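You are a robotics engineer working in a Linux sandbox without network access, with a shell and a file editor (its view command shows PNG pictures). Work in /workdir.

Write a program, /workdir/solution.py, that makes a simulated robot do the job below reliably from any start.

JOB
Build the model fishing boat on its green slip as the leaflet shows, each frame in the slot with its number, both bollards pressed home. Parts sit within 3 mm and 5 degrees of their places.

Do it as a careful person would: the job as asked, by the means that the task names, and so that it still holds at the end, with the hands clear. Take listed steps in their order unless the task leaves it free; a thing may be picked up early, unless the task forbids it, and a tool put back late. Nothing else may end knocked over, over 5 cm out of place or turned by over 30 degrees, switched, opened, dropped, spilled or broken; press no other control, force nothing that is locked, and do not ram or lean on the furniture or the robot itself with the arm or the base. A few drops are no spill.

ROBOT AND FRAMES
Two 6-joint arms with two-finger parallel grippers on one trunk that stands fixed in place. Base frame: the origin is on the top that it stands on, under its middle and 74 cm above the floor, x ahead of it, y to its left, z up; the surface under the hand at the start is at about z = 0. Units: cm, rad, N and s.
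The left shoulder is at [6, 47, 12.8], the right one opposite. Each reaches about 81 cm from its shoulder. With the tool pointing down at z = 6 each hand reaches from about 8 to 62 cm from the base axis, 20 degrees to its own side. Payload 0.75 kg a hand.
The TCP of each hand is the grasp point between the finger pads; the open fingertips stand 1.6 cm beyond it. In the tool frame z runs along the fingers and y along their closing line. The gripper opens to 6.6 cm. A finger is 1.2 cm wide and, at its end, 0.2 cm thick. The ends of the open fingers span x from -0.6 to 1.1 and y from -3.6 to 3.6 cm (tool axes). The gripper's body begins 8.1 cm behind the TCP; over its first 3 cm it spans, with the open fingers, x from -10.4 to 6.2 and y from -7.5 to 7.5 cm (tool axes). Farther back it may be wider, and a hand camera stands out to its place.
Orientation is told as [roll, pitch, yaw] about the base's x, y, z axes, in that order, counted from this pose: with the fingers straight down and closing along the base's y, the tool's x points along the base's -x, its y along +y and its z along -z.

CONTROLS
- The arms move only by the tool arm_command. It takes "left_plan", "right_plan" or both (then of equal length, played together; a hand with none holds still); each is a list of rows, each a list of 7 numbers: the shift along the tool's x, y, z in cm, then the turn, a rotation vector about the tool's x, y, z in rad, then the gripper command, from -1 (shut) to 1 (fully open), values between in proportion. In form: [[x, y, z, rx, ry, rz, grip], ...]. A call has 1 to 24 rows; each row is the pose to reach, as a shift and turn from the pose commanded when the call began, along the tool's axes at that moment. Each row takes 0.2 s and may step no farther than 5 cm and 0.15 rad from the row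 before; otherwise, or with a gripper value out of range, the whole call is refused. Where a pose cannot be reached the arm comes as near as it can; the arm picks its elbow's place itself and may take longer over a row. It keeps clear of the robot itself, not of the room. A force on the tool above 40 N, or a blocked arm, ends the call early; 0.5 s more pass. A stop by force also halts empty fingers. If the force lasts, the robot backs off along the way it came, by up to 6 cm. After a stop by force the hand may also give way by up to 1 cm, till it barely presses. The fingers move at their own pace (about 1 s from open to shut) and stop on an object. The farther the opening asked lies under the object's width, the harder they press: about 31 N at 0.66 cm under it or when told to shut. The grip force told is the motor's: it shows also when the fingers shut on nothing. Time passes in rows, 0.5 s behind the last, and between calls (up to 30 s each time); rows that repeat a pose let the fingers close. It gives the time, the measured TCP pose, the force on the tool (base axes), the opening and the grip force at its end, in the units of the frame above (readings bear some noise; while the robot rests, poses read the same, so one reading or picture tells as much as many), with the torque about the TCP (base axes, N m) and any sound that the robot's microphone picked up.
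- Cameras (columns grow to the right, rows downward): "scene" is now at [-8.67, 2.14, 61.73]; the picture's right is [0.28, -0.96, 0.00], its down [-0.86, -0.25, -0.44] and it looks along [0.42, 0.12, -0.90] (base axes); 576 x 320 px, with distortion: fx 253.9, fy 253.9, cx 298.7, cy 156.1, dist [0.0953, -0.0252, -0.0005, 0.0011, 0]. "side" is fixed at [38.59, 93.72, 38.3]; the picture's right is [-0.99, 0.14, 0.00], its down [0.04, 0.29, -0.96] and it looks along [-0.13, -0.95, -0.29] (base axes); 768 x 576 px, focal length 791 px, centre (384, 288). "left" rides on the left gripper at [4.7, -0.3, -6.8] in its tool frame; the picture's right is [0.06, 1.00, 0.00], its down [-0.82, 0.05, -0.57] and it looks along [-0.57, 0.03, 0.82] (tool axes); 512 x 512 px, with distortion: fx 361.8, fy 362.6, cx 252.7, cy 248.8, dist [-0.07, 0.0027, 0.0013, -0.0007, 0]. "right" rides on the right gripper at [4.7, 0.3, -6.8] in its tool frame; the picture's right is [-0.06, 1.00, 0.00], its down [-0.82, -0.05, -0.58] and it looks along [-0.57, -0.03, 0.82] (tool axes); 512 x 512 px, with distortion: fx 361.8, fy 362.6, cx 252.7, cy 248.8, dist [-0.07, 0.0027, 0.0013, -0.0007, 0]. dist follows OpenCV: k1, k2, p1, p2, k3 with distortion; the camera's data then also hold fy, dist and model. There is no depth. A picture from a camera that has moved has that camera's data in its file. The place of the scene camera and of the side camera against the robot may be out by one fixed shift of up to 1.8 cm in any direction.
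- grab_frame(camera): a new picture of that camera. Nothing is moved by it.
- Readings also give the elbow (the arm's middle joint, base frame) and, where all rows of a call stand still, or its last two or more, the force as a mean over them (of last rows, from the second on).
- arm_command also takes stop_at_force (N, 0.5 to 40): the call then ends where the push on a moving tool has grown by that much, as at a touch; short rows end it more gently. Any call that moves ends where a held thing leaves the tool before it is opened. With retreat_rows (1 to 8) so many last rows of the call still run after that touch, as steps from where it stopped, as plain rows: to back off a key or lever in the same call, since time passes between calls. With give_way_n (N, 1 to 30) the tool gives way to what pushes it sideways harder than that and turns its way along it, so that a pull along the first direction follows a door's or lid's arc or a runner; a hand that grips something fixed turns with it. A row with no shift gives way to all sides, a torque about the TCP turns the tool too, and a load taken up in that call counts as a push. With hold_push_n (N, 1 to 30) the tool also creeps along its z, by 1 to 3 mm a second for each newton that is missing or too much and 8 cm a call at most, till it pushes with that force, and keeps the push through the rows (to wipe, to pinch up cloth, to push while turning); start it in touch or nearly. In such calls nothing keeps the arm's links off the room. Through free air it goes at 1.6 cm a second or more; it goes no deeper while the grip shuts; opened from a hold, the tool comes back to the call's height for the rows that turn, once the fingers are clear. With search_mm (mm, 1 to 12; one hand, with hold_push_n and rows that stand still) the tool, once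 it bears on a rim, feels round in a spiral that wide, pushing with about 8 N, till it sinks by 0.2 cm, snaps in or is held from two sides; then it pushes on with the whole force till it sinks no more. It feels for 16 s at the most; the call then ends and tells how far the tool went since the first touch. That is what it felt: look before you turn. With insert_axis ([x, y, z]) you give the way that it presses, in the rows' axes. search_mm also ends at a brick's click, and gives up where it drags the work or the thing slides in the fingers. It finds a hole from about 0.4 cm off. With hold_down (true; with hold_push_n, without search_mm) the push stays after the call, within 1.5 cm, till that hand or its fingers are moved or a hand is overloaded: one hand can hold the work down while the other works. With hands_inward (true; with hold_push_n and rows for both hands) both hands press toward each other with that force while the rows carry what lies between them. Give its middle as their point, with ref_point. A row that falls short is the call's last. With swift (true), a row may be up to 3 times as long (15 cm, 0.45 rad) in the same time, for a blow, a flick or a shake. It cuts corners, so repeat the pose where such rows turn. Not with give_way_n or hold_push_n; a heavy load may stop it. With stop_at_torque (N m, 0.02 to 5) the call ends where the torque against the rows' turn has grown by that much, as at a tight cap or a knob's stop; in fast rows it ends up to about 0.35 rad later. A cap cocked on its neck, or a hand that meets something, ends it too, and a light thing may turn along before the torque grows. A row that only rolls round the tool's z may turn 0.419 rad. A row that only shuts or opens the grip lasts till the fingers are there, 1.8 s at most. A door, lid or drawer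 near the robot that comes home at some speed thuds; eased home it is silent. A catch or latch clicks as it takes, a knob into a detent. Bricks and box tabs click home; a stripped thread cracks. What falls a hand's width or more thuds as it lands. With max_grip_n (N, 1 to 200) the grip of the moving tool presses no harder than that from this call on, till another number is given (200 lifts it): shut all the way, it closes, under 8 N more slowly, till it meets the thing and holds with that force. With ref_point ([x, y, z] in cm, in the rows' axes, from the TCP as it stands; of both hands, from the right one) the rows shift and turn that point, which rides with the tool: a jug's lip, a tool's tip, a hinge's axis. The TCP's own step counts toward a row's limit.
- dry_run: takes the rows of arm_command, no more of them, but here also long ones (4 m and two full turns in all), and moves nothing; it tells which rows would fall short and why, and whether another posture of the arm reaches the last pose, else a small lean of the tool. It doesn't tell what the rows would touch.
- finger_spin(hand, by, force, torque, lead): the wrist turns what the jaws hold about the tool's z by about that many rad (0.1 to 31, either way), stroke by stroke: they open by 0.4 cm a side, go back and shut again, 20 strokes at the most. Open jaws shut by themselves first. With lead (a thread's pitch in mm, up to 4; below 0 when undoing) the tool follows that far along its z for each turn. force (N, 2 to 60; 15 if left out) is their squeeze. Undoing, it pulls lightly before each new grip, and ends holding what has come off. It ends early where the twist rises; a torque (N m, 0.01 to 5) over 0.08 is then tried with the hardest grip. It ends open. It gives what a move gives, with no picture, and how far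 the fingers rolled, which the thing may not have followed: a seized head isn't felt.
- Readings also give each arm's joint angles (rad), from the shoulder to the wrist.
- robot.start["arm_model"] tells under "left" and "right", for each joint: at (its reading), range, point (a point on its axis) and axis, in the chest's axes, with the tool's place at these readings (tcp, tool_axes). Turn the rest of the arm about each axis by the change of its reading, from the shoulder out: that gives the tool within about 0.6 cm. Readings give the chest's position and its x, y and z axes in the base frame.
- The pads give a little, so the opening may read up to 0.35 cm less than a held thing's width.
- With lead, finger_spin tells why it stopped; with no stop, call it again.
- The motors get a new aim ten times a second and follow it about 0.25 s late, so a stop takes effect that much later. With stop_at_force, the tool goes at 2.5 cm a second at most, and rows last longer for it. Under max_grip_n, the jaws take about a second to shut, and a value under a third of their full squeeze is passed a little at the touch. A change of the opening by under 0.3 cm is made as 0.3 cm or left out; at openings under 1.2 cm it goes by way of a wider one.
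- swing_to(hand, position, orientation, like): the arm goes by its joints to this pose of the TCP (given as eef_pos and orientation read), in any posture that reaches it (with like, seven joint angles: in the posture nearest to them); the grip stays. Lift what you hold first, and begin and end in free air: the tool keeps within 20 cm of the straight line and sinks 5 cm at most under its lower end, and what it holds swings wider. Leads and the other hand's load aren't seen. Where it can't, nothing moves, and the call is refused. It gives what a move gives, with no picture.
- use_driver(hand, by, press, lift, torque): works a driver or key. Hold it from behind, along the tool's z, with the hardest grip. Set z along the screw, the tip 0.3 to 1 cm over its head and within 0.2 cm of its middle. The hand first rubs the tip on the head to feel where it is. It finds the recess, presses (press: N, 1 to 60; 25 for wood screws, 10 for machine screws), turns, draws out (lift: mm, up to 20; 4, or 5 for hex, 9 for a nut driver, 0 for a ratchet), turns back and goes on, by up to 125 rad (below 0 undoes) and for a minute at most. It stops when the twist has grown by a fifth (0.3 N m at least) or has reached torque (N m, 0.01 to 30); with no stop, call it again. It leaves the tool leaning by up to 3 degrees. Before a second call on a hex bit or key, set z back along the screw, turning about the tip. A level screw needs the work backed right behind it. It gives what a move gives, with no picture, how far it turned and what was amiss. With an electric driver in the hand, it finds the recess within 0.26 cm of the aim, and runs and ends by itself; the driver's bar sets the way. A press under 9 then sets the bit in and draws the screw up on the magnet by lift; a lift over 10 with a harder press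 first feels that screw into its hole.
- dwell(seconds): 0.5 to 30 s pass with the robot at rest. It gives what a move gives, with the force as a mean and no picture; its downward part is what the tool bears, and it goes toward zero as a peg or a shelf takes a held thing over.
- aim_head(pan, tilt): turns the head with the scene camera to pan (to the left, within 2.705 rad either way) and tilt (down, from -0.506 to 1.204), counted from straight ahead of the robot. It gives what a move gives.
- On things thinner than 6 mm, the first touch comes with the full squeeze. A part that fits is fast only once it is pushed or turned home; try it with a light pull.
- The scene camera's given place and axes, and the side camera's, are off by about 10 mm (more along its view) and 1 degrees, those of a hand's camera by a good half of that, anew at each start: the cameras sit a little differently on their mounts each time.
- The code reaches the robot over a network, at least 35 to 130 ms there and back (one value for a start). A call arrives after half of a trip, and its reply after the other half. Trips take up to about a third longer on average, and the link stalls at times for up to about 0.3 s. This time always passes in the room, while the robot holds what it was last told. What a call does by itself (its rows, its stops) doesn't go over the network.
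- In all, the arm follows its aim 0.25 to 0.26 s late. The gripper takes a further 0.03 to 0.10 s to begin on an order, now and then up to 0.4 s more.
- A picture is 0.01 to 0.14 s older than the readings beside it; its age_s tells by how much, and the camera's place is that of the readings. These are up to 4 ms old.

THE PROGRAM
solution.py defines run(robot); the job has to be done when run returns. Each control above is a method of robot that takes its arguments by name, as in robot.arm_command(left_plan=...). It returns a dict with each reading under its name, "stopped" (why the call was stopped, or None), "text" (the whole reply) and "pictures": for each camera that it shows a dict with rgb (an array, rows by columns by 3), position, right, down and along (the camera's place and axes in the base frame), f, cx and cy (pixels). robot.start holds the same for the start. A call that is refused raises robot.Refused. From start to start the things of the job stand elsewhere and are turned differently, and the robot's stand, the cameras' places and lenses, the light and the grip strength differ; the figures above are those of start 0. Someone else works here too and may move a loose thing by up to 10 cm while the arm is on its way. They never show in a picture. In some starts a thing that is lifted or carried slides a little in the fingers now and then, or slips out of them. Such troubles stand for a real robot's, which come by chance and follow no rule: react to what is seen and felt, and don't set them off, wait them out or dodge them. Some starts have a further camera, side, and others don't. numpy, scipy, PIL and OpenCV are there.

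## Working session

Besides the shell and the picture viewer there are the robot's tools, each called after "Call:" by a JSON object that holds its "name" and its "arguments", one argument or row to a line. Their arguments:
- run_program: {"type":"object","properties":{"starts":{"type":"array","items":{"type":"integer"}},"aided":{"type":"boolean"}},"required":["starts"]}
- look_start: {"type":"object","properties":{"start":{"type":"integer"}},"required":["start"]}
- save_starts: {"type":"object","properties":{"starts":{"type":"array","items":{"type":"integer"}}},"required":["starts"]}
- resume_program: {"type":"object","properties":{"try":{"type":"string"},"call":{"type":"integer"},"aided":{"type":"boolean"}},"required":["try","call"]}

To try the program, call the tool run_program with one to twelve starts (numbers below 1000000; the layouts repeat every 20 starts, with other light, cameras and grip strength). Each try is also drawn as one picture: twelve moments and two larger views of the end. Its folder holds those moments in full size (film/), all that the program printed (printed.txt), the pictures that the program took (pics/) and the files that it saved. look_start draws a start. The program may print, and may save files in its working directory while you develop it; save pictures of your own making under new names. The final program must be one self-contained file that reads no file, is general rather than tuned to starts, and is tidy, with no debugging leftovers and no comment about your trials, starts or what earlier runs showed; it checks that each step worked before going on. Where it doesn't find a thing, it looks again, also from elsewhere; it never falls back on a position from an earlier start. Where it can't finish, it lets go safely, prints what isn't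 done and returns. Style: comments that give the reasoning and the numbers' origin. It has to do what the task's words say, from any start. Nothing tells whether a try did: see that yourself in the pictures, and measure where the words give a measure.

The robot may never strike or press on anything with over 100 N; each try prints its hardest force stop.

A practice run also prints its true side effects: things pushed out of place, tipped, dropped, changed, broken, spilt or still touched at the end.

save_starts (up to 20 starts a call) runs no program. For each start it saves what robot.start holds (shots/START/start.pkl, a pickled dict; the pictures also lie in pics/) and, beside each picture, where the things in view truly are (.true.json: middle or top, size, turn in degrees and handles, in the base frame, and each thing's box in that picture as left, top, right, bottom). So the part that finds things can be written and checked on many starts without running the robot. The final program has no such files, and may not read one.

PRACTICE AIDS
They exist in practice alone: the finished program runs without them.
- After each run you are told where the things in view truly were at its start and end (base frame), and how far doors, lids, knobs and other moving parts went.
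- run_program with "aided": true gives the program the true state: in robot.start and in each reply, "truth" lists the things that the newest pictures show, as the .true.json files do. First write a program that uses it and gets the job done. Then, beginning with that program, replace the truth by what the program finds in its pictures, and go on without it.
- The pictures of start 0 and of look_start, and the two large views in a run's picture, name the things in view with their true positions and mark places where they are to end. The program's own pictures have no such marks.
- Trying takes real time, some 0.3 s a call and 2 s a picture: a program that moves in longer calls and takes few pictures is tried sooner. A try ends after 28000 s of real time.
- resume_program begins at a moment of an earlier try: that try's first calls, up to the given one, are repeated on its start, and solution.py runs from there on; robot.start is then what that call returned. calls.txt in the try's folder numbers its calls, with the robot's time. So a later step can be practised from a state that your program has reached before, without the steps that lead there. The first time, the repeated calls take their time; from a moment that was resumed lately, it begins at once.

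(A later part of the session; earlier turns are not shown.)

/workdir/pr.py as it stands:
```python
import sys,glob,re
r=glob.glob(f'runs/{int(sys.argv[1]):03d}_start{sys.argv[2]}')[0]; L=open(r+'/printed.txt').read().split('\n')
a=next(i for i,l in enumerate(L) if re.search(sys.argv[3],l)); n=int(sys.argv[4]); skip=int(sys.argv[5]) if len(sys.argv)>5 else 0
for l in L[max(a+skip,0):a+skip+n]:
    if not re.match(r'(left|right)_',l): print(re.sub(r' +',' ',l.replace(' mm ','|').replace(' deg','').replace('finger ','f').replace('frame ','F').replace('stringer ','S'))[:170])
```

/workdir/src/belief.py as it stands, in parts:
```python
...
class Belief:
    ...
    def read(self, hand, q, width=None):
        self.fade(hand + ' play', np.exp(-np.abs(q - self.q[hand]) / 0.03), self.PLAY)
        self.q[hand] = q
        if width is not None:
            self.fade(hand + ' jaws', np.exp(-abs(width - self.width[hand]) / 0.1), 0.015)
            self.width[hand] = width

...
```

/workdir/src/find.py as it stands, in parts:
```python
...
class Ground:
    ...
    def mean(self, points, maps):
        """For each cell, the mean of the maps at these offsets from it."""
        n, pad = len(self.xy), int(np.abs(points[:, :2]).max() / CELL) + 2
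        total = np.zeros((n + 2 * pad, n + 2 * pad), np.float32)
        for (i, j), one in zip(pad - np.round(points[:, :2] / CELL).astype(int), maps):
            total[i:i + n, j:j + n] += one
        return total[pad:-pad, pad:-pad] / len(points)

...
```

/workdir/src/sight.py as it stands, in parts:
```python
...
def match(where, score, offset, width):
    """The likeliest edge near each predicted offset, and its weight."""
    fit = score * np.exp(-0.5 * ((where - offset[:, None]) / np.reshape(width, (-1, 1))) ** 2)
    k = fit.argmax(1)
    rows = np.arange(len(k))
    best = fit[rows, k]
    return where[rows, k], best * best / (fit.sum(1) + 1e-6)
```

```bash
cd /workdir; cat src/kit.py
```

```text
from mesh import *

# ---- The kit ----
# All sizes were measured by fitting these shapes to hand-camera pictures of the kit (to about 0.02 cm).
# Places are in the board's frame: origin on the table under the slip's middle, x toward the leaflet, y aft.
# A part's origin is the middle of its underside, with its axes as it sits in the finished boat.

BOARD_TOP, BLOCK_TOP, KEEL_HEIGHT, FRAME_HEIGHT, DECK_THICK = 0.9, 4.7, 5.8, 5.2, 0.4
FLATS = (((10.5, 0), (31.95, 83.95), BOARD_TOP), ((0, 0), (8.94, 35.92), 2.87))     # the board and the slip
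TABS = ((-8.8, 2.0), (8.8, 3.0))                              # y and length
SLOT_Y = {n: -11.0 + 4.4 * (n - 1) for n in range(1, 7)}
RACK_ORDER = (1, 6, 4, 2, 5, 3)
NOTCH_X = 2.6
PAD_Y, SOCKET_Y = (-13.0, 14.0), {'tall mast': -9.2, 'short mast': 10.8}
PLINTH_Y, PEG_Y, COAMING_Y = 5.4, 0.2, -4.6
HOLDER_Y = {'tall mast': -22.5, 'short mast': -27.5, 'bollard 1': -32.5, 'bollard 2': -37.5}
MAST_LENGTH = {'tall mast': 12.5, 'short mast': 9.0}
# A frame's half width, and the power of the superellipse that its side follows from a flat foot up.
FRAME_SHAPE = {1: (2.69, 1.23), 2: (4.3, 1.7), 3: (5.1, 2.4), 4: (5.4, 3.2), 5: (4.9, 2.2), 6: (4.1, 1.5)}


def slip_mesh():
    """The green slip, which lies loose on the board, with the two blocks that take the keel's tabs."""
    middle, size, top = FLATS[1]
    m = Mesh().box(*middle, *size, BOARD_TOP, top, 'slip')
    for y, length in TABS:
        m.socket(0, y, rect(2.2, length + 1.41), rect(0.54, length + 0.05), top, BLOCK_TOP, 'block')
    return m


def board_mesh():
    """The board with its racks and holders."""
    middle, size, top = FLATS[0]
    m = Mesh().box(*middle, *size, 0, top, 'board')
    for side in (-1, 1):
        for y, length in TABS:
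            m.box(23.3 + side * 0.64, y, 0.69, length + 1, BOARD_TOP, 2.3, 'board')
        for k in range(6):
            m.box(-2.5 + 5.2 * k + side * 0.648, 33.5, 0.69, 4.39, BOARD_TOP, 2.3, 'board')
        for y in (20.8, 24.4):
            m.box(12.5 + side * 6.5, y, 0.8, 1.6, BOARD_TOP, 1.8, 'board')
        m.box(13.7, side * 8.5, 5.0, 0.8, BOARD_TOP, 1.8, 'board')
        m.box(11.5, -24.5 + side, 2.4, 0.78, BOARD_TOP, 1.5, 'board')
        m.box(20.5, -34.5 + side * 1.6, 3.2, 0.78, BOARD_TOP, 1.5, 'board')
    for name, y in HOLDER_Y.items():
        half, hole, top = (0.99, 0.445, 2.7) if name in MAST_LENGTH else (0.89, 0.34, 1.7)
        m.socket(2, y, square(half), circle(hole), BOARD_TOP, top, 'board')
    return m


def keel_mesh():
    top = KEEL_HEIGHT
    side = [(14, 0), (14, 3.2), (17, 4.6), (17, 6.95), (16.85, 7.15), (15.95, 7.15), (15.8, 6.95), (15.8, top)]
    for y in sorted(SLOT_Y.values(), reverse=True):
        side += [(y + a, z) for a, z in mirrored([(0.41, top), (0.275, top - 0.2), (0.275, 3.2)])]
    side += [(-15.8, top), (-15.8, 6.95), (-15.95, 7.15), (-17.05, 7.15), (-17.2, 6.95), (-17.06, 6.0),
             (-16.37, 3.33), (-14.7, 0.87), (-12.2, 0)]
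    for y, length in TABS:
        side += [(y - a, z) for a, z in mirrored([(length / 2, 0), (length / 2, -1.6)])]
    m = Mesh().prism(side, 0, -0.25, 0.25, 'ply').lead_in(0, 0.9, 0.5, 26.2, 0, 'ply')
    for y, length in TABS:
        m.lead_in(0, y, 0.5, length, -1.6, 'ply')
    for n, y in SLOT_Y.items():
        m.prism(circle(0.63) + (y, 1.8), 0, -0.26, 0.26, f'dot {n}')
    return m


def frame_mesh(n):
    width, power = FRAME_SHAPE[n]
    top, foot = FRAME_HEIGHT, 0.9
    half = [(0.26, 2.6), (0.26, 0.2), (0.4, 0)]
    half += [(foot + (width - foot) * (1 - (1 - z / top) ** power) ** (1 / power), z)
             for z in (0, 0.1, 0.4, 0.9, 1.6, 2.4, 3.3, 4.2, top)]
    if n > 1:
        half += [(NOTCH_X + a, z) for a, z in mirrored([(0.54, top), (0.43, top - 0.2), (0.43, 4.37)])]
    m = Mesh().prism(mirrored(half), 1, -0.25, 0.25, 'ply')
    return m.prism(circle(0.64) + (0, 3.9), 1, -0.26, 0.26, f'dot {n}')


def deck_mesh():
    half = [(0.283, -15.77), (0.283, -16.8), (0.72, -16.8), (3.1, -11), (4.6, -6.6), (5.4, -2.2), (5.6, 2.2),
            (5.2, 6.6), (4.4, 11), (3.7, 14), (2.7, 16.8), (0.283, 16.8), (0.283, 15.77)]
    z = DECK_THICK
    m = Mesh().prism(mirrored(half), 2, 0, z, 'deck')
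    for y in PAD_Y:
        m.socket(0, y, square(0.795), circle(0.31), z, 1.2, 'redwood')
    for y in SOCKET_Y.values():
        m.socket(0, y, circle(0.795), circle(0.4), z, 1.8, 'redwood')
    m.stack(0, PLINTH_Y, [(rect(4.12, 5.32), z), (rect(4.12, 5.32), 0.9), (rect(3.76, 4.96), 1.1)], 'redwood')
    m.turned(0, PEG_Y, [(0.485, z), (0.485, 1.5), (0.35, 1.7)], 'redwood')
    return m.socket(0, COAMING_Y, rect(3.99, 4.39), rect(3.2, 3.6), z, 1.7, 'redwood')


def wheelhouse_mesh():
    m = Mesh().socket(0, 0, rect(4.8, 6), rect(4.19, 5.39), 0, 4.2, 'white')
    for side in (-1, 1):
        for y in (-1.7, 0, 1.7):
            m.prism(rect(1.19, 1.09) + (y, 3.05), 0, side * 2.39, side * 2.41, 'glass')
        for x in (-1, 1):
            m.prism(rect(1.49, 1.09) + (x, 3.05), 1, side * 2.99, side * 3.01, 'glass')
    return m


def lid_mesh(plate, plug, paint):
    levels = [(rect(*plug) - 0.15 * np.sign(rect(1, 1)), 0), (rect(*plug), 0.2), (rect(*plug), 0.8)]
    return Mesh().box(0, 0, *plate, 0.8, 1.2, paint).stack(0, 0, levels, 'spar')


def mast_mesh(length, tip):
    profile = [(0.27, 0), (0.39, 0.2), (0.39, 0.6 * length), (0.305, length - 1.58), (0.27, length - 0.1), (0.19, length)]
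    return Mesh().turned(0, 0, profile, ['spar', 'spar', 'spar', tip, tip])


def finger_mesh(side):
    """A finger in the tool's frame with the gripper shut; each section is z, then x and y of its corners."""
    sections = [(1.6, -0.21, 0.78, 0.78, 0, 0.13), (-2.47, -1.7, 1.72, 1.59, 0.404, 1.94),
                (-3.46, -2.08, 2.2, 1.95, 0.513, 2.24), (-4.7, -2.55, 2.66, 2.71, 0.639, 2.32),
                (-5.4, -1.61, 1.83, 1.83, 0.6, 2.33), (-7.0, -1.61, 1.83, 1.83, 0.6, 2.33)]
    m = Mesh().loft([[(back, side * inner, z), (front, side * inner, z), (corner, side * outer, z),
                      (back, side * outer, z)] for z, back, front, corner, inner, outer in sections], 'robot')
    return m.box(0.1, side * 3.0, 3.8, 2.4, -7.0, -4.4, 'unknown', sure=False)


# The rest of an arm as boxes: the link that carries each (6 is the tool), its middle, size and pitch.
ARM_BOXES = [(6, (0.1, 0, -8.2), (4.6, 14.2, 3.0), 0), (6, (-0.4, 0, -12.8), (5.0, 4.4, 6.4), 0),
             (6, (5.2, 0, -7.8), (1.6, 1.6, 1.6), -0.6), (6, (-7.7, 0, -11.4), (4.8, 4.8, 3.0), 0.44),
             (6, (-4.2, 0, -12.4), (3.4, 2.4, 2.4), 0), (4, (0.3, 0, 2.2), (6.6, 5.4, 8.0), 0),
             (3, (0, 0, -5.0), (4.4, 6.0, 12.0), 0), (2, (0, 0, 9.0), (5.0, 7.0, 24.0), 0),
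             (1, (0, 0, 15.0), (8.0, 9.0, 32.0), 0)]


def box_mesh(size, paint, sure=False):
    return Mesh().box(0, 0, size[0], size[1], -size[2] / 2, size[2] / 2, paint, sure=sure).done()


def make_meshes():
    meshes = {'board': board_mesh(), 'slip': slip_mesh(), 'keel': keel_mesh(), 'deck': deck_mesh(),
              'wheelhouse': wheelhouse_mesh(),
              'hatch': lid_mesh((4.38, 4.78), (3.15, 3.55), 'hatch'), 'roof': lid_mesh((5.4, 6.6), (4.14, 5.35), 'roof'),
              'funnel': Mesh().turned(0, 0, [(0.975, 0), (0.975, 4.62), (1, 4.63), (1, 5.7), (0.9, 5.8)],
                                      ['ochre', 'black', 'black', 'black']),
              'tall mast': mast_mesh(12.5, 'white'), 'short mast': mast_mesh(9.0, 'black'),
              'finger +': finger_mesh(1), 'finger -': finger_mesh(-1),
              'table': Mesh().box(9, -1.5, 84, 135, -1, 0, 'table', sure=False),
              'post': Mesh().turned(0, 0, [(7, 0), (7, 9), (3.5, 13), (3.5, 60)], 'unknown', sure=False),
              'foot': Mesh().turned(0, 0, [(10.5, 0), (10.5, 2), (7.5, 2.5), (7.5, 16)], 'unknown', sure=False),
              # The leaflet leans back by 30 degrees; its foot varies by 2 cm, so its edges are not used.
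              'leaflet': Mesh().prism([(28.5, 0), (44.5, 28), (48, 0)], 1, -20, 21, 'unknown', sure=False)}
    for n in SLOT_Y:
        meshes[f'frame {n}'] = frame_mesh(n)
    for n in (1, 2):
        meshes[f'stringer {n}'] = Mesh().box(0, 0, 0.8, 20.4, 0, 0.8, 'walnut')
        meshes[f'bollard {n}'] = Mesh().turned(0, 0, [(0.19, 0), (0.285, 0.18), (0.285, 0.69), (0.53, 0.69), (0.53, 1.8),
                                                      (0.67, 1.8), (0.67, 2.02), (0.5, 2.19)], 'black')
    return {name: mesh.done() for name, mesh in meshes.items()}


MESHES = make_meshes()
ARM_MESHES = [(link, box_mesh(size, 'robot'), pose(middle, rot(EY * pitch))) for link, middle, size, pitch in ARM_BOXES]

STAND = [('post', pose())] + [('foot', pose(SHOULDER[hand] * (1, 1, 0))) for hand in HANDS]     # in the base frame


def racked():
    """Where the board's racks, rests and holders keep the parts that have one."""
    across = rot(EZ * np.pi / 2)
    places = {'keel': pose((23.3, 0, 2.7)), 'deck': pose((13.7, 0, 1.8))}
    places.update({name: pose((2, HOLDER_Y[name], BOARD_TOP)) for name in MAST_LENGTH})
    places.update({f'frame {n}': pose((-2.5 + 5.2 * k, 33.5, BOARD_TOP), across) for k, n in enumerate(RACK_ORDER)})
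    places.update({f'stringer {n}': pose((12.5, y, 1.8), across) for n, y in ((1, 20.8), (2, 24.4))})
    return places
```

```bash
cd /workdir; sed -n '/^JOINTS/,$p' src/room.py src/grasp.py src/find.py | head -0; grep -n "JOINTS" src/*.py | head -5; cat src/grasp.py; sed -n 222,262p runs/033_start102/printed.txt | cut -c1-200
```

```text
src/arm.py:5:SOME_JOINTS = np.arange(1, 64)[:, None] >> np.arange(6) & 1          # every choice of one or more joints
src/arm.py:116:            J = np.concatenate([self.levers(p) * weights[:, None] for p in P] + [2 * np.eye(6)]) * SOME_JOINTS[:, None]
src/arm.py:118:            steps = np.linalg.pinv(J) @ wanted * SOME_JOINTS
src/grasp.py:10:JOINTS = {'keel': ('slip', (0, 0, BLOCK_TOP + 0.2), (1.6,)),
src/job.py:31:        mate, place, _ = JOINTS[name]
from scipy.spatial.distance import cdist
from arm import *

# ---- Where the parts go, and how they can be held ----

FRAMES = [f'frame {n}' for n in SLOT_Y]
DECK_TOP = (0, 0, DECK_THICK)
# Each part in the leaflet's order: what it sits on, its place there, and at what heights above that it has to slip in.
# A frame's own slot goes over the keel first, and halfway down it enters the keel's slot.
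JOINTS = {'keel': ('slip', (0, 0, BLOCK_TOP + 0.2), (1.6,)),
          **{f'frame {n}': ('keel', (0, y, KEEL_HEIGHT - FRAME_HEIGHT), (5.2, 2.6)) for n, y in SLOT_Y.items()},
          'stringer 1': ('keel', (-NOTCH_X, 2.2, KEEL_HEIGHT - 0.82), (0.82,)),
          'stringer 2': ('keel', (NOTCH_X, 2.2, KEEL_HEIGHT - 0.82), (0.82,)),
          'deck': ('keel', (0, 0, KEEL_HEIGHT), (1.35,)),
          'wheelhouse': ('deck', (0, PLINTH_Y, DECK_THICK), (0.7,)),
          'hatch': ('deck', (0, COAMING_Y, 0.9), (0.8,)),
          'funnel': ('deck', (0, PEG_Y, DECK_THICK), (1.3,)),
          'roof': ('wheelhouse', (0, 0, 3.4), (0.8,)),
          **{f'bollard {n}': ('deck', (0, y, 0.51), (0.69,)) for n, y in enumerate(PAD_Y, 1)},
          **{name: ('deck', (0, y, DECK_THICK), (1.4,)) for name, y in SOCKET_Y.items()}}
AROUND = np.arange(24) * np.pi / 12


def turns(name):
    """The turns about its upright that leave a part the same."""
    angles = AROUND if is_round(name) else (0,) if name in ('keel', 'deck') else (0, np.pi)
    return np.array([pose(R=rot(EZ * angle)) for angle in angles])


def pinches(name):
    """Where a part can be pinched: the point, the closing line, the width, how far the tips go past it, a cost.

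    The costly ones are for a part that lies flat, upside down or hemmed in."""
    if name == 'keel':
        return [((0, y, 3.9), EX, 0.5, 0, abs(y) / 4) for y in (-4.4, 0, 4.4)] + [((0, 0, 2.8), EZ, 5.9, 0, 3)]
    if kind(name) == 'frame':
        return [((x, 0, 3.8), EY, 0.5, 0, 0) for x in (-1.4, 1.4)] + [((x, 0, 2.6), EZ, 5.2, 0, 3) for x in (-0.65, 0.65)]
    if kind(name) == 'stringer':
        return [((0, y, 0.3), EX, 0.8, 0, abs(y) / 4) for y in (-2.2, 0, 2.2)]
    if name == 'deck':
        return [((0, COAMING_Y, 1.0), EY, 4.39, 0, 0), ((0, COAMING_Y, 1.0), EX, 3.99, 0, 2)]
    if name == 'wheelhouse':
        return [((0, 0, 2.6), EX, 4.8, 0, 0), ((0, 0, 2.1), EY, 6.0, -0.6, 3)]
    if name == 'roof':
        return [((0, 0, 1.0), EX, 5.4, 0.4, 0), ((0, 0, 0.5), EX, 4.12, 0, 3)]
    if name == 'hatch':
        return [((0, 0, 1.0), EX, 4.4, 0.4, 0), ((0, 0, 1.0), EY, 4.8, 0.4, 0), ((0, 0, 0.5), EX, 3.12, 0, 3)]
    ways = {'funnel': [(3.0, 1.95, 0.6, 0.2), (3.8, 1.95, 0.6, 0), (4.8, 1.95, 0.6, 0.2), (1.2, 1.95, 0.6, 2)],
            'bollard': [(1.9, 1.34, 0.38, 0), (1.9, 1.34, 0.25, 0.7), (1.2, 1.06, 0.3, 2)],
            'mast': [(3.5, 0.78, 0.7, 0.4), (5.2, 0.78, 0.7, 0), (7.2, 0.7, 0.7, 0.6), (4.5, 0.78, 0.1, 2)]}[kind(name)]
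    return ([((0, 0, height), rot(EZ * angle) @ EX, *way) for height, *way in ways for angle in AROUND[:12]]
            + [((0, 0, 1.1), EZ, 2.19, 0.25, 3)] * (kind(name) == 'bollard'))


BACK = pose((0, 0, -3.0))           # the fingers come in along their length from this far
SPARE = 1.2                         # and are open this much wider than the part


@lru_cache(maxsize=None)
def grasps(name):
    """All ways to hold a part: the tool's poses in its frame, the widths and the costs."""
    rows = []
    tree = cKDTree(cloud(MESHES[name], FINE))
    for point, closing, width, depth, cost in pinches(name):
        across = np.cross(closing, EX) if abs(closing[2]) > 0.5 else -EZ
        R = [axes(rot(closing * angle) @ across, sense * closing) for angle in AROUND for sense in (1, -1)]
        G = np.array([pose(point + r @ (EZ * depth - TIP), r) for r in R])
        # A bollard lies so low that a leaning finger gets at it only with its lower corner.
        if kind(name) == 'bollard' and depth < 0.3:
            G = np.concatenate([G @ pose(EX * aside) for aside in (-0.25, 0.25)])
        balls = np.vstack([jaw_balls(width + 0.5), jaw_balls(width + 0.5) - (0, 0, 1.5, 0), ARM_BALLS[6]])
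        clear = (tree.query(apply(G, balls[:, :3]), distance_upper_bound=4)[0] - balls[:, 3]).min(1) > 0
        rows += [(g, width, cost) for g in G[clear]]
    return tuple(np.array(column) for column in zip(*rows))


def twins(name):
    """For each grasp of a round part, the first one that is the same but for a turn about the part's axis."""
    _, first, back = np.unique(grasps(name)[0][:, 2].round(2) + 0.0, axis=0, return_index=True, return_inverse=True)
    return first[back]


def layable(name, wanted):
    """Which grasps can lay a part down so that it can then be taken by one of the wanted grasps."""
    R = (np.array([rest @ turn for rest in resting(name) for turn in turns(name)])[:, None] @ grasps(name)[0])[..., 2, :3]
    from_above = (R[..., 2] < -0.6) & (np.abs(R[..., 1]) < 0.3)
    return from_above[(from_above & wanted).any(1)].any(0)


def ease(belief, room, tools, widths, rise):
    """A cost for each of many poses in which the tool takes or leaves a part; infinite where it cannot.

    The open fingers must come in from behind, and the shut ones must be able to go up by rise."""
    hand = room.hand
    q = belief.solve(hand, np.stack([tools, tools @ BACK, pose(rise) @ tools, tools @ pose(BACK[:3, 3] / 2)], 1))
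    free = slack(q - belief.value[hand + ' offset']).min(1)
    cost = np.full(len(tools), np.inf)
    sensible = (free > 0.04) & (np.ptp(q, axis=1).max(1) < 0.7) & (tools[:, 2, 2] < 0.3)
    for width in np.unique(widths):
        k = np.flatnonzero((widths == width) & sensible)
        if len(k):
            room_left = room.clearance(q[k], min(width + SPARE, WIDEST)).min(1)
            cost[k] = np.where(room_left > 0.1, 0.15 / room_left.clip(0.1) + 0.1 / free[k], np.inf)
    return cost + 0.5 * np.arccos(-tools[:, 2, 2].clip(-1, 1)) ** 2


def hand_balls(opening):
    return np.vstack([jaw_balls(opening), ARM_BALLS[6], ARM_BALLS[4] - (0, 0, HAND, 0)])


def crowding(giver, width, takers, widths):
    """A cost for each of many second hands on a part that one hand holds; infinite where they come too close."""
    mine = hand_balls(width + SPARE)
    centres = apply(giver, mine[:, :3])
    apart = np.zeros(len(takers))
    for k, (G, other_width) in enumerate(zip(takers, widths)):
        theirs = hand_balls(other_width + SPARE)
        apart[k] = (cdist(centres, apply(G, theirs[:, :3])) - mine[:, 3:] - theirs[:, 3]).min()
    # The arms come from opposite sides, so the tools should make a wide angle.
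    return np.where(apart > 0.8, 1 / apart.clip(0.8) + 2 * (takers[:, :3, 2] @ giver[:3, 2]).clip(0), np.inf)
      off [[0.5, 0.1, 0.2], [0.5, 0.0, 0.1]] [-1.7, 1.4, 7.1] grip [-0.1  0.   0.1] mm [ 0.  -0.2  0.1] deg
  [76 l frame 2] jump 0.1 right finger -:0.51/96 boat:0.92/614
  [77 r frame 2] jump 0.4 boat:0.84/689
seated frame 2 [ 0.1 -0.2  0.1] mm [ 0.  -0.2 -0.2] deg [0.017 0.011 0.024 0.003 0.006 0.002]
DONE frame 2 [0. 0.] cpu 99
CHECKPOINT frame2 call 217
plan frame 3 left 1.23 put 0.77 [1.4 0.  3.8] [-0.5   0.   -0.87] [-0.87  0.    0.5 ]
  [78 l frame 3] jump 2.1 
  [79 l frame 3] jump 0.5 
at grasp [ 0.2 -1.4 -2.4] mm [ 0.3  0.3 -0.1] deg
width 0.42 30.9
  [80 l frame 3] jump 0.9 frame 3:0.48/231
in hand [ 0.3 -0.2 -1.4] mm [ 0.1 -0.7  0. ] deg
  [81 l frame 3] jump 2.8 deck:0.50/253 frame 3:0.67/299 boat:0.96/914
  [82 r frame 3] jump 0.8 frame 3:0.86/204 boat:0.91/554
  sway 0.37
  [83 l frame 3] jump 1.1 deck:0.50/246 frame 3:0.64/299 boat:0.93/937
  [84 r frame 3] jump 0.2 frame 3:0.90/198 boat:0.92/557
      off [[-0.3, 0.9, 5.0], [-0.3, 0.8, 5.0]] [-1.0, 7.2, -3.3] grip [-0.4  0.1  0.6] mm [ 0.1  0.6 -0.1] deg
  [85 l frame 3] jump 1.0 deck:0.50/239 frame 3:0.66/297 boat:0.94/936
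  [86 r frame 3] jump 0.2 frame 3:0.89/193 boat:0.91/563
      off [[-0.2, 0.5, 1.7], [-0.2, 0.5, 1.7]] [1.8, -6.2, -1.8] grip [-0.4  0.1  0.7] mm [ 0.1  0.6 -0.1] deg
      sink 0.97
  [87 r frame 3] jump 0.1 frame 3:0.88/190 boat:0.95/565
      off [[-0.3, 2.0, 55.6], [-0.3, 2.0, 55.7]] [0.4, -2.1, 4.3] grip [-0.5  0.1  0.8] mm [ 0.   0.7 -0. ] deg
      feel stopped in row 2 (left hand): it sank and bears again, or is held from two sides; the commanded pose is now the measured one
  [88 r frame 3] jump 0.1 frame 3:0.95/122 boat:0.85/782
      off [[0.4, -0.1, 4.0], [0.4, -0.0, 4.0]] [0.6, -2.3, 0.2] grip [-0.5  0.2  0.8] mm [-0.   0.4  0.3] deg
      sink 0.7
  [89 r frame 3] jump 0.1 frame 3:0.94/120 boat:0.88/804
      off [[0.3, 0.0, 4.1], [0.3, 0.1, 4.2]] [-0.9, 2.2, 4.2] grip [-0.5  0.2  0.9] mm [-0.2  0.1  0.3] deg
      sink 1.12
  [90 r frame 3] jump 0.2 frame 3:0.96/125 boat:0.86/754
      off [[-0.3, 0.5, 8.4], [-0.3, 0.4, 8.6]] [-3.4, 18.2, -4.4] grip [-0.6  0.1  1. ] mm [-0.5  0.2  0.3] deg
frame 3: it does not go down
RECOVER frame 3
CHECKPOINT trouble1 call 275
  [91 r frame 3] jump 0.6 boat:0.44/1091
  [92 r frame 3] jump 0.2 boat:0.47/990
  [93 r frame 3] jump 0.5 boat:0.73/1031
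  [94 l frame 3] jump 1.8 frame 3:0.80/312
```

```bash
cd /workdir; f(){ sed -n "$2,$3p" runs/033_start$1/printed.txt | grep -v "^  \[" | sed 's/ grip .*//' | cut -c1-150; echo ------; }; f 103 225 258; f 104 232 320; f 105 250 290
```

```text
in hand [-0.2 -0.  -0.3] mm [-0.3 -0.2 -0.4] deg
  sway 0.46
      off [[-0.3, 0.8, 0.2], [-0.3, 0.9, 0.3]] [1.8, -11.1, 1.6]
      off [[-0.3, -0.5, -0.0], [-0.3, -0.5, 0.2]] [0.9, -1.8, 0.7]
      sink 0.81
      off [[-0.1, -0.3, 50.8], [-0.1, -0.3, 51.0]] [-0.9, 10.5, -0.7]
      sink 0.49
      off [[0.3, 0.4, 45.5], [0.3, 0.4, 45.5]] [-0.4, 12.2, -1.3]
      off [[0.2, -0.5, 1.4], [0.2, -0.6, 1.6]] [-0.7, 3.5, -2.8]
      sink 0.95
      off [[-0.8, -0.5, 25.5], [-0.8, -0.5, 25.7]] [-0.6, 7.9, 0.3]
      feel stopped in row 2 (left hand): it sank and bears again, or is held from two sides; the commanded pose is now the measured one
      off [[-0.3, -0.5, 15.1], [-0.3, -0.6, 15.5]] [-0.4, 3.6, -1.1]
      sink 1.83
      off [[-0.0, 0.3, 8.2], [-0.0, 0.1, 8.1]] [1.6, -13.9, 3.3]
      sink 1.52
      off [[-0.1, 0.2, 4.5], [-0.1, 0.1, 4.5]] [0.1, -6.5, 5.9]
frame 4: it does not go down
RECOVER frame 4
------
DONE frame 3 [0. 0.] cpu 84
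CHECKPOINT frame3 call 260
plan frame 4 left 1.38 put 0.74 [1.4 0.  3.8] [-0.71  0.   -0.71] [-0.71  0.    0.71]
at grasp [-0.1 -0.9 -0.6] mm [ 0.4  0.  -0.2] deg
width 0.42 32.6
in hand [ 0.3 -0.1 -0.2] mm [-0.   1.9  0.2] deg
  sway 0.50
      off [[-0.9, -0.6, -0.6], [-0.9, -0.6, -0.6]] [0.0, -4.9, 1.0]
      off [[-0.3, -0.7, -0.9], [-0.3, -0.7, -0.9]] [0.3, -4.8, -2.1]
      off [[-0.2, -0.5, 0.2], [-0.2, -0.5, 0.2]] [-0.9, 6.7, -2.9]
      sink 0.82
      off [[-0.1, 1.0, 53.9], [-0.1, 1.1, 54.0]] [-0.6, 2.3, 2.1]
      feel stopped in row 2 (left hand): it sank and bears again, or is held from two sides; the commanded pose is now the measured one
      off [[-0.1, 0.2, 14.4], [-0.1, 0.5, 14.5]] [-0.7, -0.7, 0.1]
      sink 1.75
      off [[-0.3, 1.3, 22.8], [-0.3, 1.3, 23.0]] [-2.2, 15.5, 2.0]
      sink 2.99
      off [[-0.2, 1.1, 21.6], [-0.2, 1.0, 21.8]] [-3.4, 6.1, 7.7]
frame 4: it does not go down
RECOVER frame 4
CHECKPOINT trouble1 call 311
  sway 0.37
      off [[-0.1, 0.3, 2.1], [-0.1, -0.2, 2.1]] [-0.8, -2.6, 2.4]
      sink 1.01
      off [[-0.2, -0.1, 51.8], [-0.1, -0.6, 51.8]] [1.1, -2.4, 2.9]
      feel stopped in row 2 (left hand): it sank and bears again, or is held from two sides; the commanded pose is now the measured one
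      off [[-0.1, 1.0, 17.9], [-0.1, 0.6, 18.0]] [0.6, -4.2, 1.2]
      sink 2.1
      off [[-0.3, 0.7, 16.2], [-0.3, 0.5, 16.4]] [-2.2, -0.2, 5.8]
      sink 2.33
      off [[-0.2, 0.6, 13.8], [-0.2, 0.5, 14.0]] [-2.5, 4.4, 5.0]
frame 4: it does not go down
RECOVER frame 4
CHECKPOINT trouble2 call 349
  sway 0.37
      off [[-0.7, 0.1, 0.5], [-0.7, 0.3, 0.6]] [1.0, -14.7, -0.9]
      off [[-0.2, -0.2, 1.4], [-0.2, 0.0, 1.5]] [-1.5, 6.0, -2.7]
      sink 0.94
      off [[-0.3, 0.6, 49.4], [-0.3, 0.8, 49.6]] [-0.9, 2.2, 0.6]
      sink 0.35
      off [[-0.4, 0.6, 49.2], [-0.4, 0.8, 49.3]] [-0.6, 1.5, 1.9]
      feel stopped in row 2 (left hand): it sank and bears again, or is held from two sides; the commanded pose is now the measured one
      off [[-0.1, -1.0, 5.7], [-0.0, -0.6, 5.8]] [1.0, 0.6, -0.7]
      sink 0.88
      off [[-0.1, -1.0, 5.7], [-0.1, -0.7, 5.8]] [-0.8, 2.9, 5.4]
      sink 1.27
      off [[-0.3, 0.6, 8.8], [-0.3, 0.5, 9.0]] [-1.6, 15.6, -0.2]
frame 4: it does not go down
RECOVER frame 4
CHECKPOINT trouble3 call 397
------
DONE frame 3 [0. 0.] cpu 102
CHECKPOINT frame3 call 311
plan frame 4 left 0.74 put 0.41 [-1.4  0.   3.8] [ 0.26  0.   -0.97] [0.97 0.   0.26]
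at grasp [-0.2 -0.5 -1.4] mm [ 0.   0.2 -0. ] deg
width 0.42 32.6
in hand [-0.1  0.1 -1.1] mm [ 0.7 -1.1  0.2] deg
  sway 0.39
      off [[-1.3, 0.5, 1.3], [-1.3, 0.4, 1.4]] [1.1, -5.7, -0.7]
      off [[0.0, -0.4, 0.4], [0.0, -0.4, 0.5]] [-0.7, 1.2, -1.0]
      sink 0.85
      off [[0.0, -0.3, 47.7], [0.0, -0.4, 47.7]] [1.0, -3.1, 2.6]
      off [[-0.4, 0.3, -0.2], [-0.4, 0.3, -0.2]] [-0.6, -4.4, -2.5]
      sink 0.78
      off [[0.6, -1.0, 26.3], [0.7, -1.0, 26.1]] [-0.1, 2.8, 1.4]
      feel stopped in row 2 (left hand): it sank and bears again, or is held from two sides; the commanded pose is now the measured one
      off [[0.3, -0.7, 12.7], [0.3, -0.6, 12.6]] [1.0, -1.9, 1.1]
      sink 1.56
      off [[0.3, -0.5, 7.9], [0.3, -0.5, 7.8]] [-4.2, 9.9, -1.0]
      sink 1.49
      off [[0.3, -0.5, 7.4], [0.3, -0.6, 7.3]] [-2.3, 2.6, 5.8]
frame 4: it does not go down
RECOVER frame 4
CHECKPOINT trouble1 call 361
------
```

```bash
cd /workdir; f(){ sed -n "$2,$3p" runs/033_start$1/printed.txt | grep -v "^  \[" | sed 's/ grip .*//' | cut -c1-150; echo ------; }; f 106 280 317; f 106 470 570; f 107 460 493;  f 108 520 557; f 109 365 397
```

```text
width 0.43 30.8
in hand [ 0.7 -0.2 -1.8] mm [-0.4 -0.1 -0.3] deg
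  sway 0.35
      off [[-0.6, -0.5, -0.3], [-0.6, -0.5, -0.2]] [0.4, -1.1, -0.9]
      off [[0.3, -2.0, -5.8], [0.3, -2.0, -5.7]] [1.6, -6.1, -0.8]
      off [[0.2, -0.1, 0.2], [0.2, -0.1, 0.3]] [-0.2, -1.0, -4.1]
      sink 0.83
      off [[0.1, 0.5, 50.1], [0.1, 0.5, 50.2]] [-0.5, 6.0, 0.5]
      sink 0.42
      off [[0.6, -0.4, 45.6], [0.6, -0.3, 45.7]] [1.1, -7.3, 4.9]
      off [[-0.3, -0.3, 0.7], [-0.3, -0.5, 0.8]] [1.5, -8.5, -0.6]
      sink 0.87
      off [[-0.6, -0.8, 25.0], [-0.6, -1.1, 25.1]] [-3.0, 16.2, -2.6]
      feel stopped in row 2 (left hand): it sank and bears again, or is held from two sides; the commanded pose is now the measured one
      off [[-0.3, -0.5, 14.8], [-0.3, -0.8, 15.1]] [-1.0, 5.1, -2.1]
      sink 1.79
      off [[-0.3, 0.5, 13.3], [-0.3, 0.4, 13.4]] [2.2, -13.7, 3.2]
      sink 2.04
      off [[-0.3, 1.0, 12.2], [-0.3, 0.9, 12.3]] [-1.6, -2.4, 7.9]
frame 3: it does not go down
RECOVER frame 3
------
      off [[-1.3, 0.5, -0.8], [-2.0, 0.5, -2.1]] [5.0, -11.4, 2.4]
      off [[-1.0, 0.1, 0.1], [-1.0, 0.1, -0.7]] [0.2, -0.4, 0.2]
      sink 0.77
      off [[-0.9, 0.6, 3.2], [-1.2, 0.6, 3.2]] [1.0, -3.0, 2.0]
      sink 0.62
      off [[-0.4, 0.4, 0.1], [-1.0, 0.4, -2.1]] [0.8, -1.8, 1.7]
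seated stringer 1 [-0.5  0.7 -0.8] mm [-0.1 -0.4 -0.1] deg [0.009 0.024 0.033 0.004 0.008 0.001]
DONE stringer 1 [0.07 0.  ] cpu 184
CHECKPOINT stringer1 call 611
plan stringer 2 left 1.31 put 0.36 [0.  2.2 0.3] [ 0.   -0.26 -0.97] [ 0.    0.97 -0.26]
at grasp [ 1.9 -1.   0. ] mm [0.1 0.4 0.4] deg
width 0.68 26.8
in hand [ 1.7  0.7 -0.2] mm [ 4.  -0.6 -1.5] deg
  sway 1.81
  sway 0.61
  sway 0.96
      off [[1.9, 0.5, 6.3], [-0.1, 1.0, -6.9]] [-5.4, 8.5, -3.5]
      off [[-2.1, 0.9, 1.2], [-1.5, 1.0, -3.1]] [-0.7, 0.7, -1.5]
      off [[-0.1, 0.1, 1.5], [-0.1, 0.2, -2.1]] [-1.0, 0.7, -1.8]
      sink 0.77
      off [[-0.6, 0.1, 4.4], [0.1, 0.1, 5.1]] [-6.3, 8.6, -1.2]
      sink 0.78
      off [[-0.2, -0.4, 0.3], [0.2, -0.3, 7.7]] [2.4, -4.0, 2.7]
      sink 1.1
      off [[-0.2, -0.2, -0.5], [1.0, -0.0, 6.4]] [-3.5, 9.1, 2.5]
stringer 2: it does not go down
RECOVER stringer 2
CHECKPOINT trouble2 call 672
  sway 0.62
  sway 1.41
  sway 0.45
      off [[0.7, 0.1, -0.4], [0.9, 0.1, -0.4]] [3.4, -6.2, 1.5]
      sink 0.76
      off [[0.2, -0.7, 5.8], [0.3, -0.6, 8.8]] [-0.6, -0.1, 2.0]
      feel None
      off [[0.3, -1.1, -1.4], [0.6, -0.9, 5.9]] [4.3, -6.5, 2.6]
      off [[-0.5, -0.7, -0.0], [0.5, -0.6, 3.1]] [-0.8, 2.6, 0.0]
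      sink 0.95
      off [[-0.4, -0.3, 6.0], [0.4, -0.3, 8.3]] [-2.1, 6.2, 0.7]
      feel None
      off [[-0.5, -2.1, -0.7], [1.0, -2.0, 5.4]] [0.3, -2.0, 0.7]
      off [[0.5, -0.7, 0.7], [2.6, -0.7, 0.5]] [-1.2, 2.4, -0.5]
      off [[-0.2, -0.2, -2.5], [-0.4, -0.1, 4.1]] [-5.3, 6.9, -1.9]
      sink 0.88
      off [[-0.0, 0.5, 6.0], [0.5, 0.5, 7.0]] [-4.8, 8.6, -2.0]
      sink 0.43
      off [[-0.1, 0.2, 3.9], [0.8, 0.2, 4.6]] [-4.9, 8.2, 0.2]
      sink 0.73
      off [[0.1, -0.9, 1.0], [0.3, -0.8, 6.7]] [-3.7, 7.0, 1.9]
      sink 1.09
      off [[-0.3, -1.1, 0.2], [0.6, -0.9, 7.4]] [-6.2, 11.4, 2.9]
stringer 2: it does not go down
RECOVER stringer 2
------
      off [[0.2, -0.8, 5.0], [-0.5, -0.8, 6.2]] [0.1, 0.3, 3.3]
      sink 0.34
      off [[0.2, -1.0, -1.3], [-0.5, -0.9, 2.0]] [-2.4, -4.2, 0.4]
      sink 0.33
      off [[0.7, -1.6, -3.7], [-0.5, -1.5, 0.7]] [-3.2, -4.9, 1.5]
seated stringer 2 [ 0.3 -0.6 -1.2] mm [-1.4  0.8 -0.2] deg [0.009 0.03  0.05  0.009 0.01  0.002]
plan stringer 2 right 1.21 put 0.33 [ 0.  -2.2  0.3] [ 0.    0.26 -0.97] [ 0.   -0.97 -0.26]
at grasp [-0.6 -0.8  0.2] mm [ 0.1  0.1 -0.1] deg
width 0.71 24.5
in hand [-0.2 -0.   1.1] mm [ 0.1  0.7 -0.2] deg
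  sway 0.50
      off [[0.5, -0.3, -1.1], [0.5, -0.3, -0.5]] [1.1, 0.6, -0.7]
      sink 0.72
      off [[-0.6, -0.0, 3.4], [0.1, -0.0, 3.1]] [1.4, 1.9, 3.0]
      sink 0.62
      off [[-1.0, 1.0, 10.3], [-0.3, 1.3, 1.5]] [-3.4, -5.7, 1.2]
      sink 1.29
      off [[-1.0, 0.9, 9.3], [-0.5, 1.0, 2.9]] [-3.1, -7.1, 6.3]
stringer 2: it does not go down
RECOVER stringer 2
------
      sink 0.8
      off [[-0.4, -0.3, 0.6], [-0.4, -0.3, 0.6]] [-0.2, -3.8, 4.5]
seated funnel [-0.4 -0.1 -0.3] mm [0.  0.6 1.3] deg [0.046 0.03  0.035 0.007 0.011 0.045]
DONE funnel [0. 0.] cpu 218
CHECKPOINT funnel call 698
plan roof right 1.07 put 0.52 [0.  0.2 0.7] [ 0.    0.5  -0.87] [ 0.   -0.87 -0.5 ]
at grasp [-1.8 -3.2 -0.9] mm [ 0.7 -0.1 -0.4] deg
width 5.31 24.4
in hand [-1.4  0.1 -0. ] mm [ 0.2  0.6 -0.6] deg
  sway 0.45
      off [[0.1, -1.4, -1.0], [0.1, -1.4, -0.2]] [-0.2, -0.1, -0.7]
      off [[-0.3, 0.7, 1.0], [-0.3, 0.6, 1.4]] [-2.2, -4.2, -1.9]
      sink 0.92
      off [[0.1, 1.2, 7.3], [0.2, 1.2, 6.7]] [1.5, 2.8, 4.4]
      feel None
      off [[-0.7, 1.3, 3.1], [0.3, 0.6, 1.3]] [-0.2, -0.7, -1.4]
      sink 0.52
      off [[-0.7, 1.6, 3.1], [0.3, 0.9, 1.2]] [2.3, 6.0, 6.9]
      sink 0.92
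      off [[-0.8, 1.8, 2.8], [0.1, 1.1, 1.1]] [-3.6, -7.9, 6.2]
roof: it does not go down
RECOVER roof
------
seated stringer 1 [-0.2  3.7 -1. ] mm [-0.   0.4 -0.2] deg [0.01  0.033 0.041 0.005 0.014 0.002]
plan stringer 1 right 1.23 put 0.34 [0.  2.2 0.3] [ 0.    0.26 -0.97] [ 0.   -0.97 -0.26]
at grasp [-0.  -0.3 -3.2] mm [ 0.5 -0.1 -0.2] deg
width 0.7 23.0
in hand [ 0.1  0.2 -3.2] mm [ 0.5  0.3 -0.2] deg
  sway 0.78
  sway 0.54
  sway 0.67
      off [[-0.2, -4.8, -4.3], [-0.0, -4.8, -1.0]] [2.2, 4.9, 0.5]
      off [[0.1, -0.3, 0.7], [0.1, -0.3, -0.9]] [4.5, 7.9, -0.9]
      sink 0.79
      off [[0.2, -3.1, 3.7], [0.5, -3.1, 5.1]] [-4.9, -10.0, -1.7]
      sink 0.74
      off [[0.6, -0.9, 3.7], [1.1, -0.9, 4.3]] [0.1, 1.3, 10.5]
      sink 1.1
      off [[1.3, 1.1, 5.4], [0.8, 1.1, 4.0]] [2.1, 1.2, 14.4]
stringer 1: it does not go down
RECOVER stringer 1
------
```

```bash
cd /workdir; cat > st1.py <<'E'
import sys,glob,re,collections
import numpy as np
C=collections.defaultdict(lambda:collections.Counter()); rows=[]
for r in sorted(glob.glob(f'runs/{int(sys.argv[1]):03d}_start*')):
    L=open(r+'/printed.txt').read().split('\n'); name=None; last=None; sunk=None; prev=''
    for l in L:
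        m=re.match(r'plan (\D+?( \d)?) (left|right)',l)
        if m: name=m[1].split()[0] if 'mast' not in m[1] else 'mast'; C[name]['take']+=1
        if l.startswith('      feel'): C[name]['feel']+=1; C[name]['feel stopped']+='stopped' in l
        if l.startswith('seated'): C[name]['put']+=1
        m=re.match(r'\s+off (\[\[.*?\]\])',l)
        if m:
            o=np.array(eval(m[1]))
            if sunk is not None and last is not None and np.abs(last[:,2]).max()<3 and first:
                rows.append((name,sunk,*(o.mean(0)-last.mean(0))[:2],o[:,2].max()))
            last=o; sunk=None; first=prev!='sink'; prev='off'
        m=re.match(r'\s+sink ([\d.]+)',l)
        if m: sunk=float(m[1]); prev='sink'
for k,v in C.items(): print(k,dict(v))
for n in C:
    a=np.array([r[1:] for r in rows if r[0]==n and .6<r[1]<1.1])
    if len(a): print(n,len(a),'dx rms %.2f dy rms %.2f  |dy|>1: %d'%(a[:,1].std(),np.sqrt((a[:,2]**2).mean()),(abs(a[:,2])>1).sum()), np.sort(a[:,3]).round(0).astype(int).tolist())
E
python st1.py 33
```

```text
keel {'take': 10, 'feel': 3, 'feel stopped': 3, 'put': 10}
frame {'take': 53, 'feel': 27, 'feel stopped': 23, 'put': 50}
stringer {'take': 24, 'put': 22, 'feel': 7, 'feel stopped': 1}
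deck {'take': 8, 'put': 8}
wheelhouse {'take': 7, 'feel': 3, 'feel stopped': 2, 'put': 7}
hatch {'take': 14, 'put': 7, 'feel': 1, 'feel stopped': 0}
funnel {'take': 10, 'put': 9, 'feel': 2, 'feel stopped': 1}
roof {'take': 7, 'feel': 7, 'feel stopped': 1, 'put': 7}
bollard {'take': 19, 'put': 14, 'feel': 4, 'feel stopped': 1}
mast {'take': 16, 'feel': 10, 'feel stopped': 2, 'put': 15}
keel 10 dx rms 0.65 dy rms 0.65  |dy|>1: 2 [11, 12, 12, 12, 12, 13, 14, 14, 16, 16]
frame 103 dx rms 0.40 dy rms 0.77  |dy|>1: 20 [18, 18, 20, 20, 20, 21, 21, 21, 21, 22, 22, 22, 22, 22, 22, 23, 23, 23, 23, 23, 23, 23, 24, 24, 24, 24, 24, 24, 24, 24, 24, 24, 24, 25, 25, 25, 25, 25, 26, 26, 26, 26, 26, 26, 27, 29, 45, 46, 46, 47, 47, 47, 47, 47, 47, 47, 47, 47, 47, 48, 48, 48, 48, 48, 48, 48, 48, 48, 48, 48, 48, 48, 48, 48, 49, 49, 49, 49, 49, 49, 49, 49, 49, 50, 50, 50, 50, 50, 50, 51, 51, 51, 51, 51, 52, 52, 52, 52, 53, 53, 53, 54, 56]
stringer 26 dx rms 0.79 dy rms 0.96  |dy|>1: 5 [2, 2, 3, 3, 3, 3, 3, 4, 4, 4, 4, 5, 5, 5, 5, 5, 6, 6, 6, 6, 6, 7, 7, 7, 8, 9]
deck 14 dx rms 0.78 dy rms 0.64  |dy|>1: 1 [8, 8, 9, 10, 10, 12, 12, 12, 13, 13, 13, 14, 14, 14]
wheelhouse 6 dx rms 0.79 dy rms 1.20  |dy|>1: 2 [1, 4, 6, 6, 7, 12]
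hatch 6 dx rms 0.57 dy rms 0.89  |dy|>1: 1 [3, 4, 6, 6, 6, 9]
funnel 8 dx rms 0.59 dy rms 0.80  |dy|>1: 2 [8, 9, 10, 10, 11, 11, 12, 12]
roof 8 dx rms 0.67 dy rms 0.52  |dy|>1: 0 [6, 7, 7, 7, 8, 8, 10, 10]
bollard 14 dx rms 0.34 dy rms 0.37  |dy|>1: 0 [1, 2, 2, 2, 3, 3, 3, 3, 4, 4, 6, 7, 8, 8]
mast 16 dx rms 0.64 dy rms 0.93  |dy|>1: 3 [8, 9, 9, 9, 10, 10, 11, 13, 14, 14, 14, 14, 14, 14, 15, 16]
```

```bash
cd /workdir; python pr.py 33 107 "plan tall mast" 75
```

```text
plan tall mast right 0.9 put 0.44 [-0.3 0.2 4.6] [-0.43 0.25 -0.87] [-0.75 0.43 0.5 ]
 [332 r tall mast] jump 0.7 boat:0.98/151
 [333 r tall mast] jump 0.1 boat:0.81/149
at grasp [ 1.4 0.9 -0.8]|[-0.1 0.1 -0.1]
width 0.68 24.3
 [334 r tall mast] jump 0.4 tall mast:0.01/156 boat:0.79/200
tall mast: it is not where it was
RECOVER tall mast
CHECKPOINT trouble2 call 1023
 [335 l tall mast] jump 0.8 boat:0.78/1037
 [336 r tall mast] jump 0.3 tall mast:0.01/97
 [337 r tall mast] jump 0.1 tall mast:0.00/94
 [338 r tall mast] jump 0.1 tall mast:0.00/56
 [339 r tall mast] jump 0.5 tall mast:0.09/44 boat:0.85/358
tall mast: it is not where it was
RECOVER tall mast
CHECKPOINT trouble3 call 1036
 [340 l tall mast] jump 0.3 boat:0.85/1121
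 [341 r tall mast] jump 0.5 tall mast:0.00/80
 [342 r tall mast] jump 0.1 tall mast:0.00/84
 [343 r tall mast] jump 0.1 tall mast:0.00/78
 [344 r tall mast] jump 0.7 tall mast:0.00/60 boat:0.78/398
tall mast: it is not where it was
RECOVER tall mast
CHECKPOINT trouble4 call 1050
 [345 l tall mast] jump 0.6 boat:0.81/1137
 [346 r tall mast] jump 0.4 tall mast:0.00/74
 [347 r tall mast] jump 0.1 tall mast:0.00/148
 [348 r tall mast] jump 0.1 tall mast:0.05/77
 [349 r tall mast] jump 0.3 tall mast:0.04/60 boat:0.94/289
tall mast: it is not where it was
RECOVER tall mast
CHECKPOINT trouble5 call 1063
 [350 l tall mast] jump 0.5 boat:0.85/1169
 [351 r tall mast] jump 0.5 tall mast:0.06/70
 [352 r tall mast] jump 0.1 tall mast:0.01/76
 [353 r tall mast] jump 0.1 tall mast:0.01/76
 [354 r tall mast] jump 0.6 tall mast:0.02/95 boat:0.80/342
tall mast: it is not where it was
RECOVER tall mast
CHECKPOINT trouble6 call 1076
 [355 l tall mast] jump 0.8 tall mast:1.00/8 boat:0.82/968
 [356 r tall mast] jump 0.3 tall mast:0.36/64
 [357 r tall mast] jump 0.1 tall mast:0.46/107
 [358 r tall mast] jump 0.5 tall mast:0.63/62 boat:0.86/442
 [359 l tall mast] jump 0.5 tall mast:0.57/97 boat:0.83/379
 sway 2.07
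 [360 l tall mast] jump 0.9 tall mast:0.02/144 boat:0.79/1134
tall mast: it is not where it was
RECOVER tall mast
CHECKPOINT trouble7 call 1095
 [361 l tall mast] jump 0.5 boat:0.81/1035
 [362 r tall mast] jump 0.5 tall mast:0.56/81
 [363 r tall mast] jump 0.3 tall mast:0.31/71 boat:0.87/434
tall mast: it is not where it was
FAILED tall mast [5.97 5.48] cpu 340
CHECKPOINT tallmast call 1108
plan short mast right 0.86 put 0.51 [ 0. -0.2 4.5] [ 0.07 -0.25 -0.97] [-0.25 0.93 -0.26]
 [364 r short mast] jump 0.7 tall mast:0.71/45
 [365 r short mast] jump 0.6 tall mast:0.67/46
at grasp [-0.9 0. 0.5]|[-0. -0.1 0.1]
width 0.68 24.1
 [366 r short mast] jump 1.2 tall mast:0.00/65 short mast:0.80/147
in hand [-0.5 0.2 1.3]|[ 0.3 -0.2 0.4]
 [367 r short mast] jump 0.6 tall mast:0.55/11 short mast:0.80/147 boat:0.86/275
 [368 l short mast] jump 0.7 tall mast:0.01/149 short mast:0.80/104 boat:0.79/653
 sway 0.59
 [369 l short mast] jump 0.6 tall mast:0.02/161 short mast:0.71/87 boat:0.75/808
 sway 0.52
 [370 l short mast] jump 0.4 tall mast:0.00/181 short mast:0.80/84 boat:0.81/1262
 sway 0.47
 [371 r short mast] jump 0.7 short mast:0.73/134 boat:0.91/289
 [372 l short mast] jump 1.5 tall mast:0.00/152 short mast:0.83/81 boat:0.82/1261
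 off [[1.4, -2.6, 0.7], [1.4, -2.6, 0.7]] [2.5, 5.4, 3.6] grip [-0.1 -0. 0.1]|[-0.1 -0. -0.1]
 [373 r short mast] jump 0.7 short mast:0.76/123 left f+:0.38/34 boat:0.81/292
```

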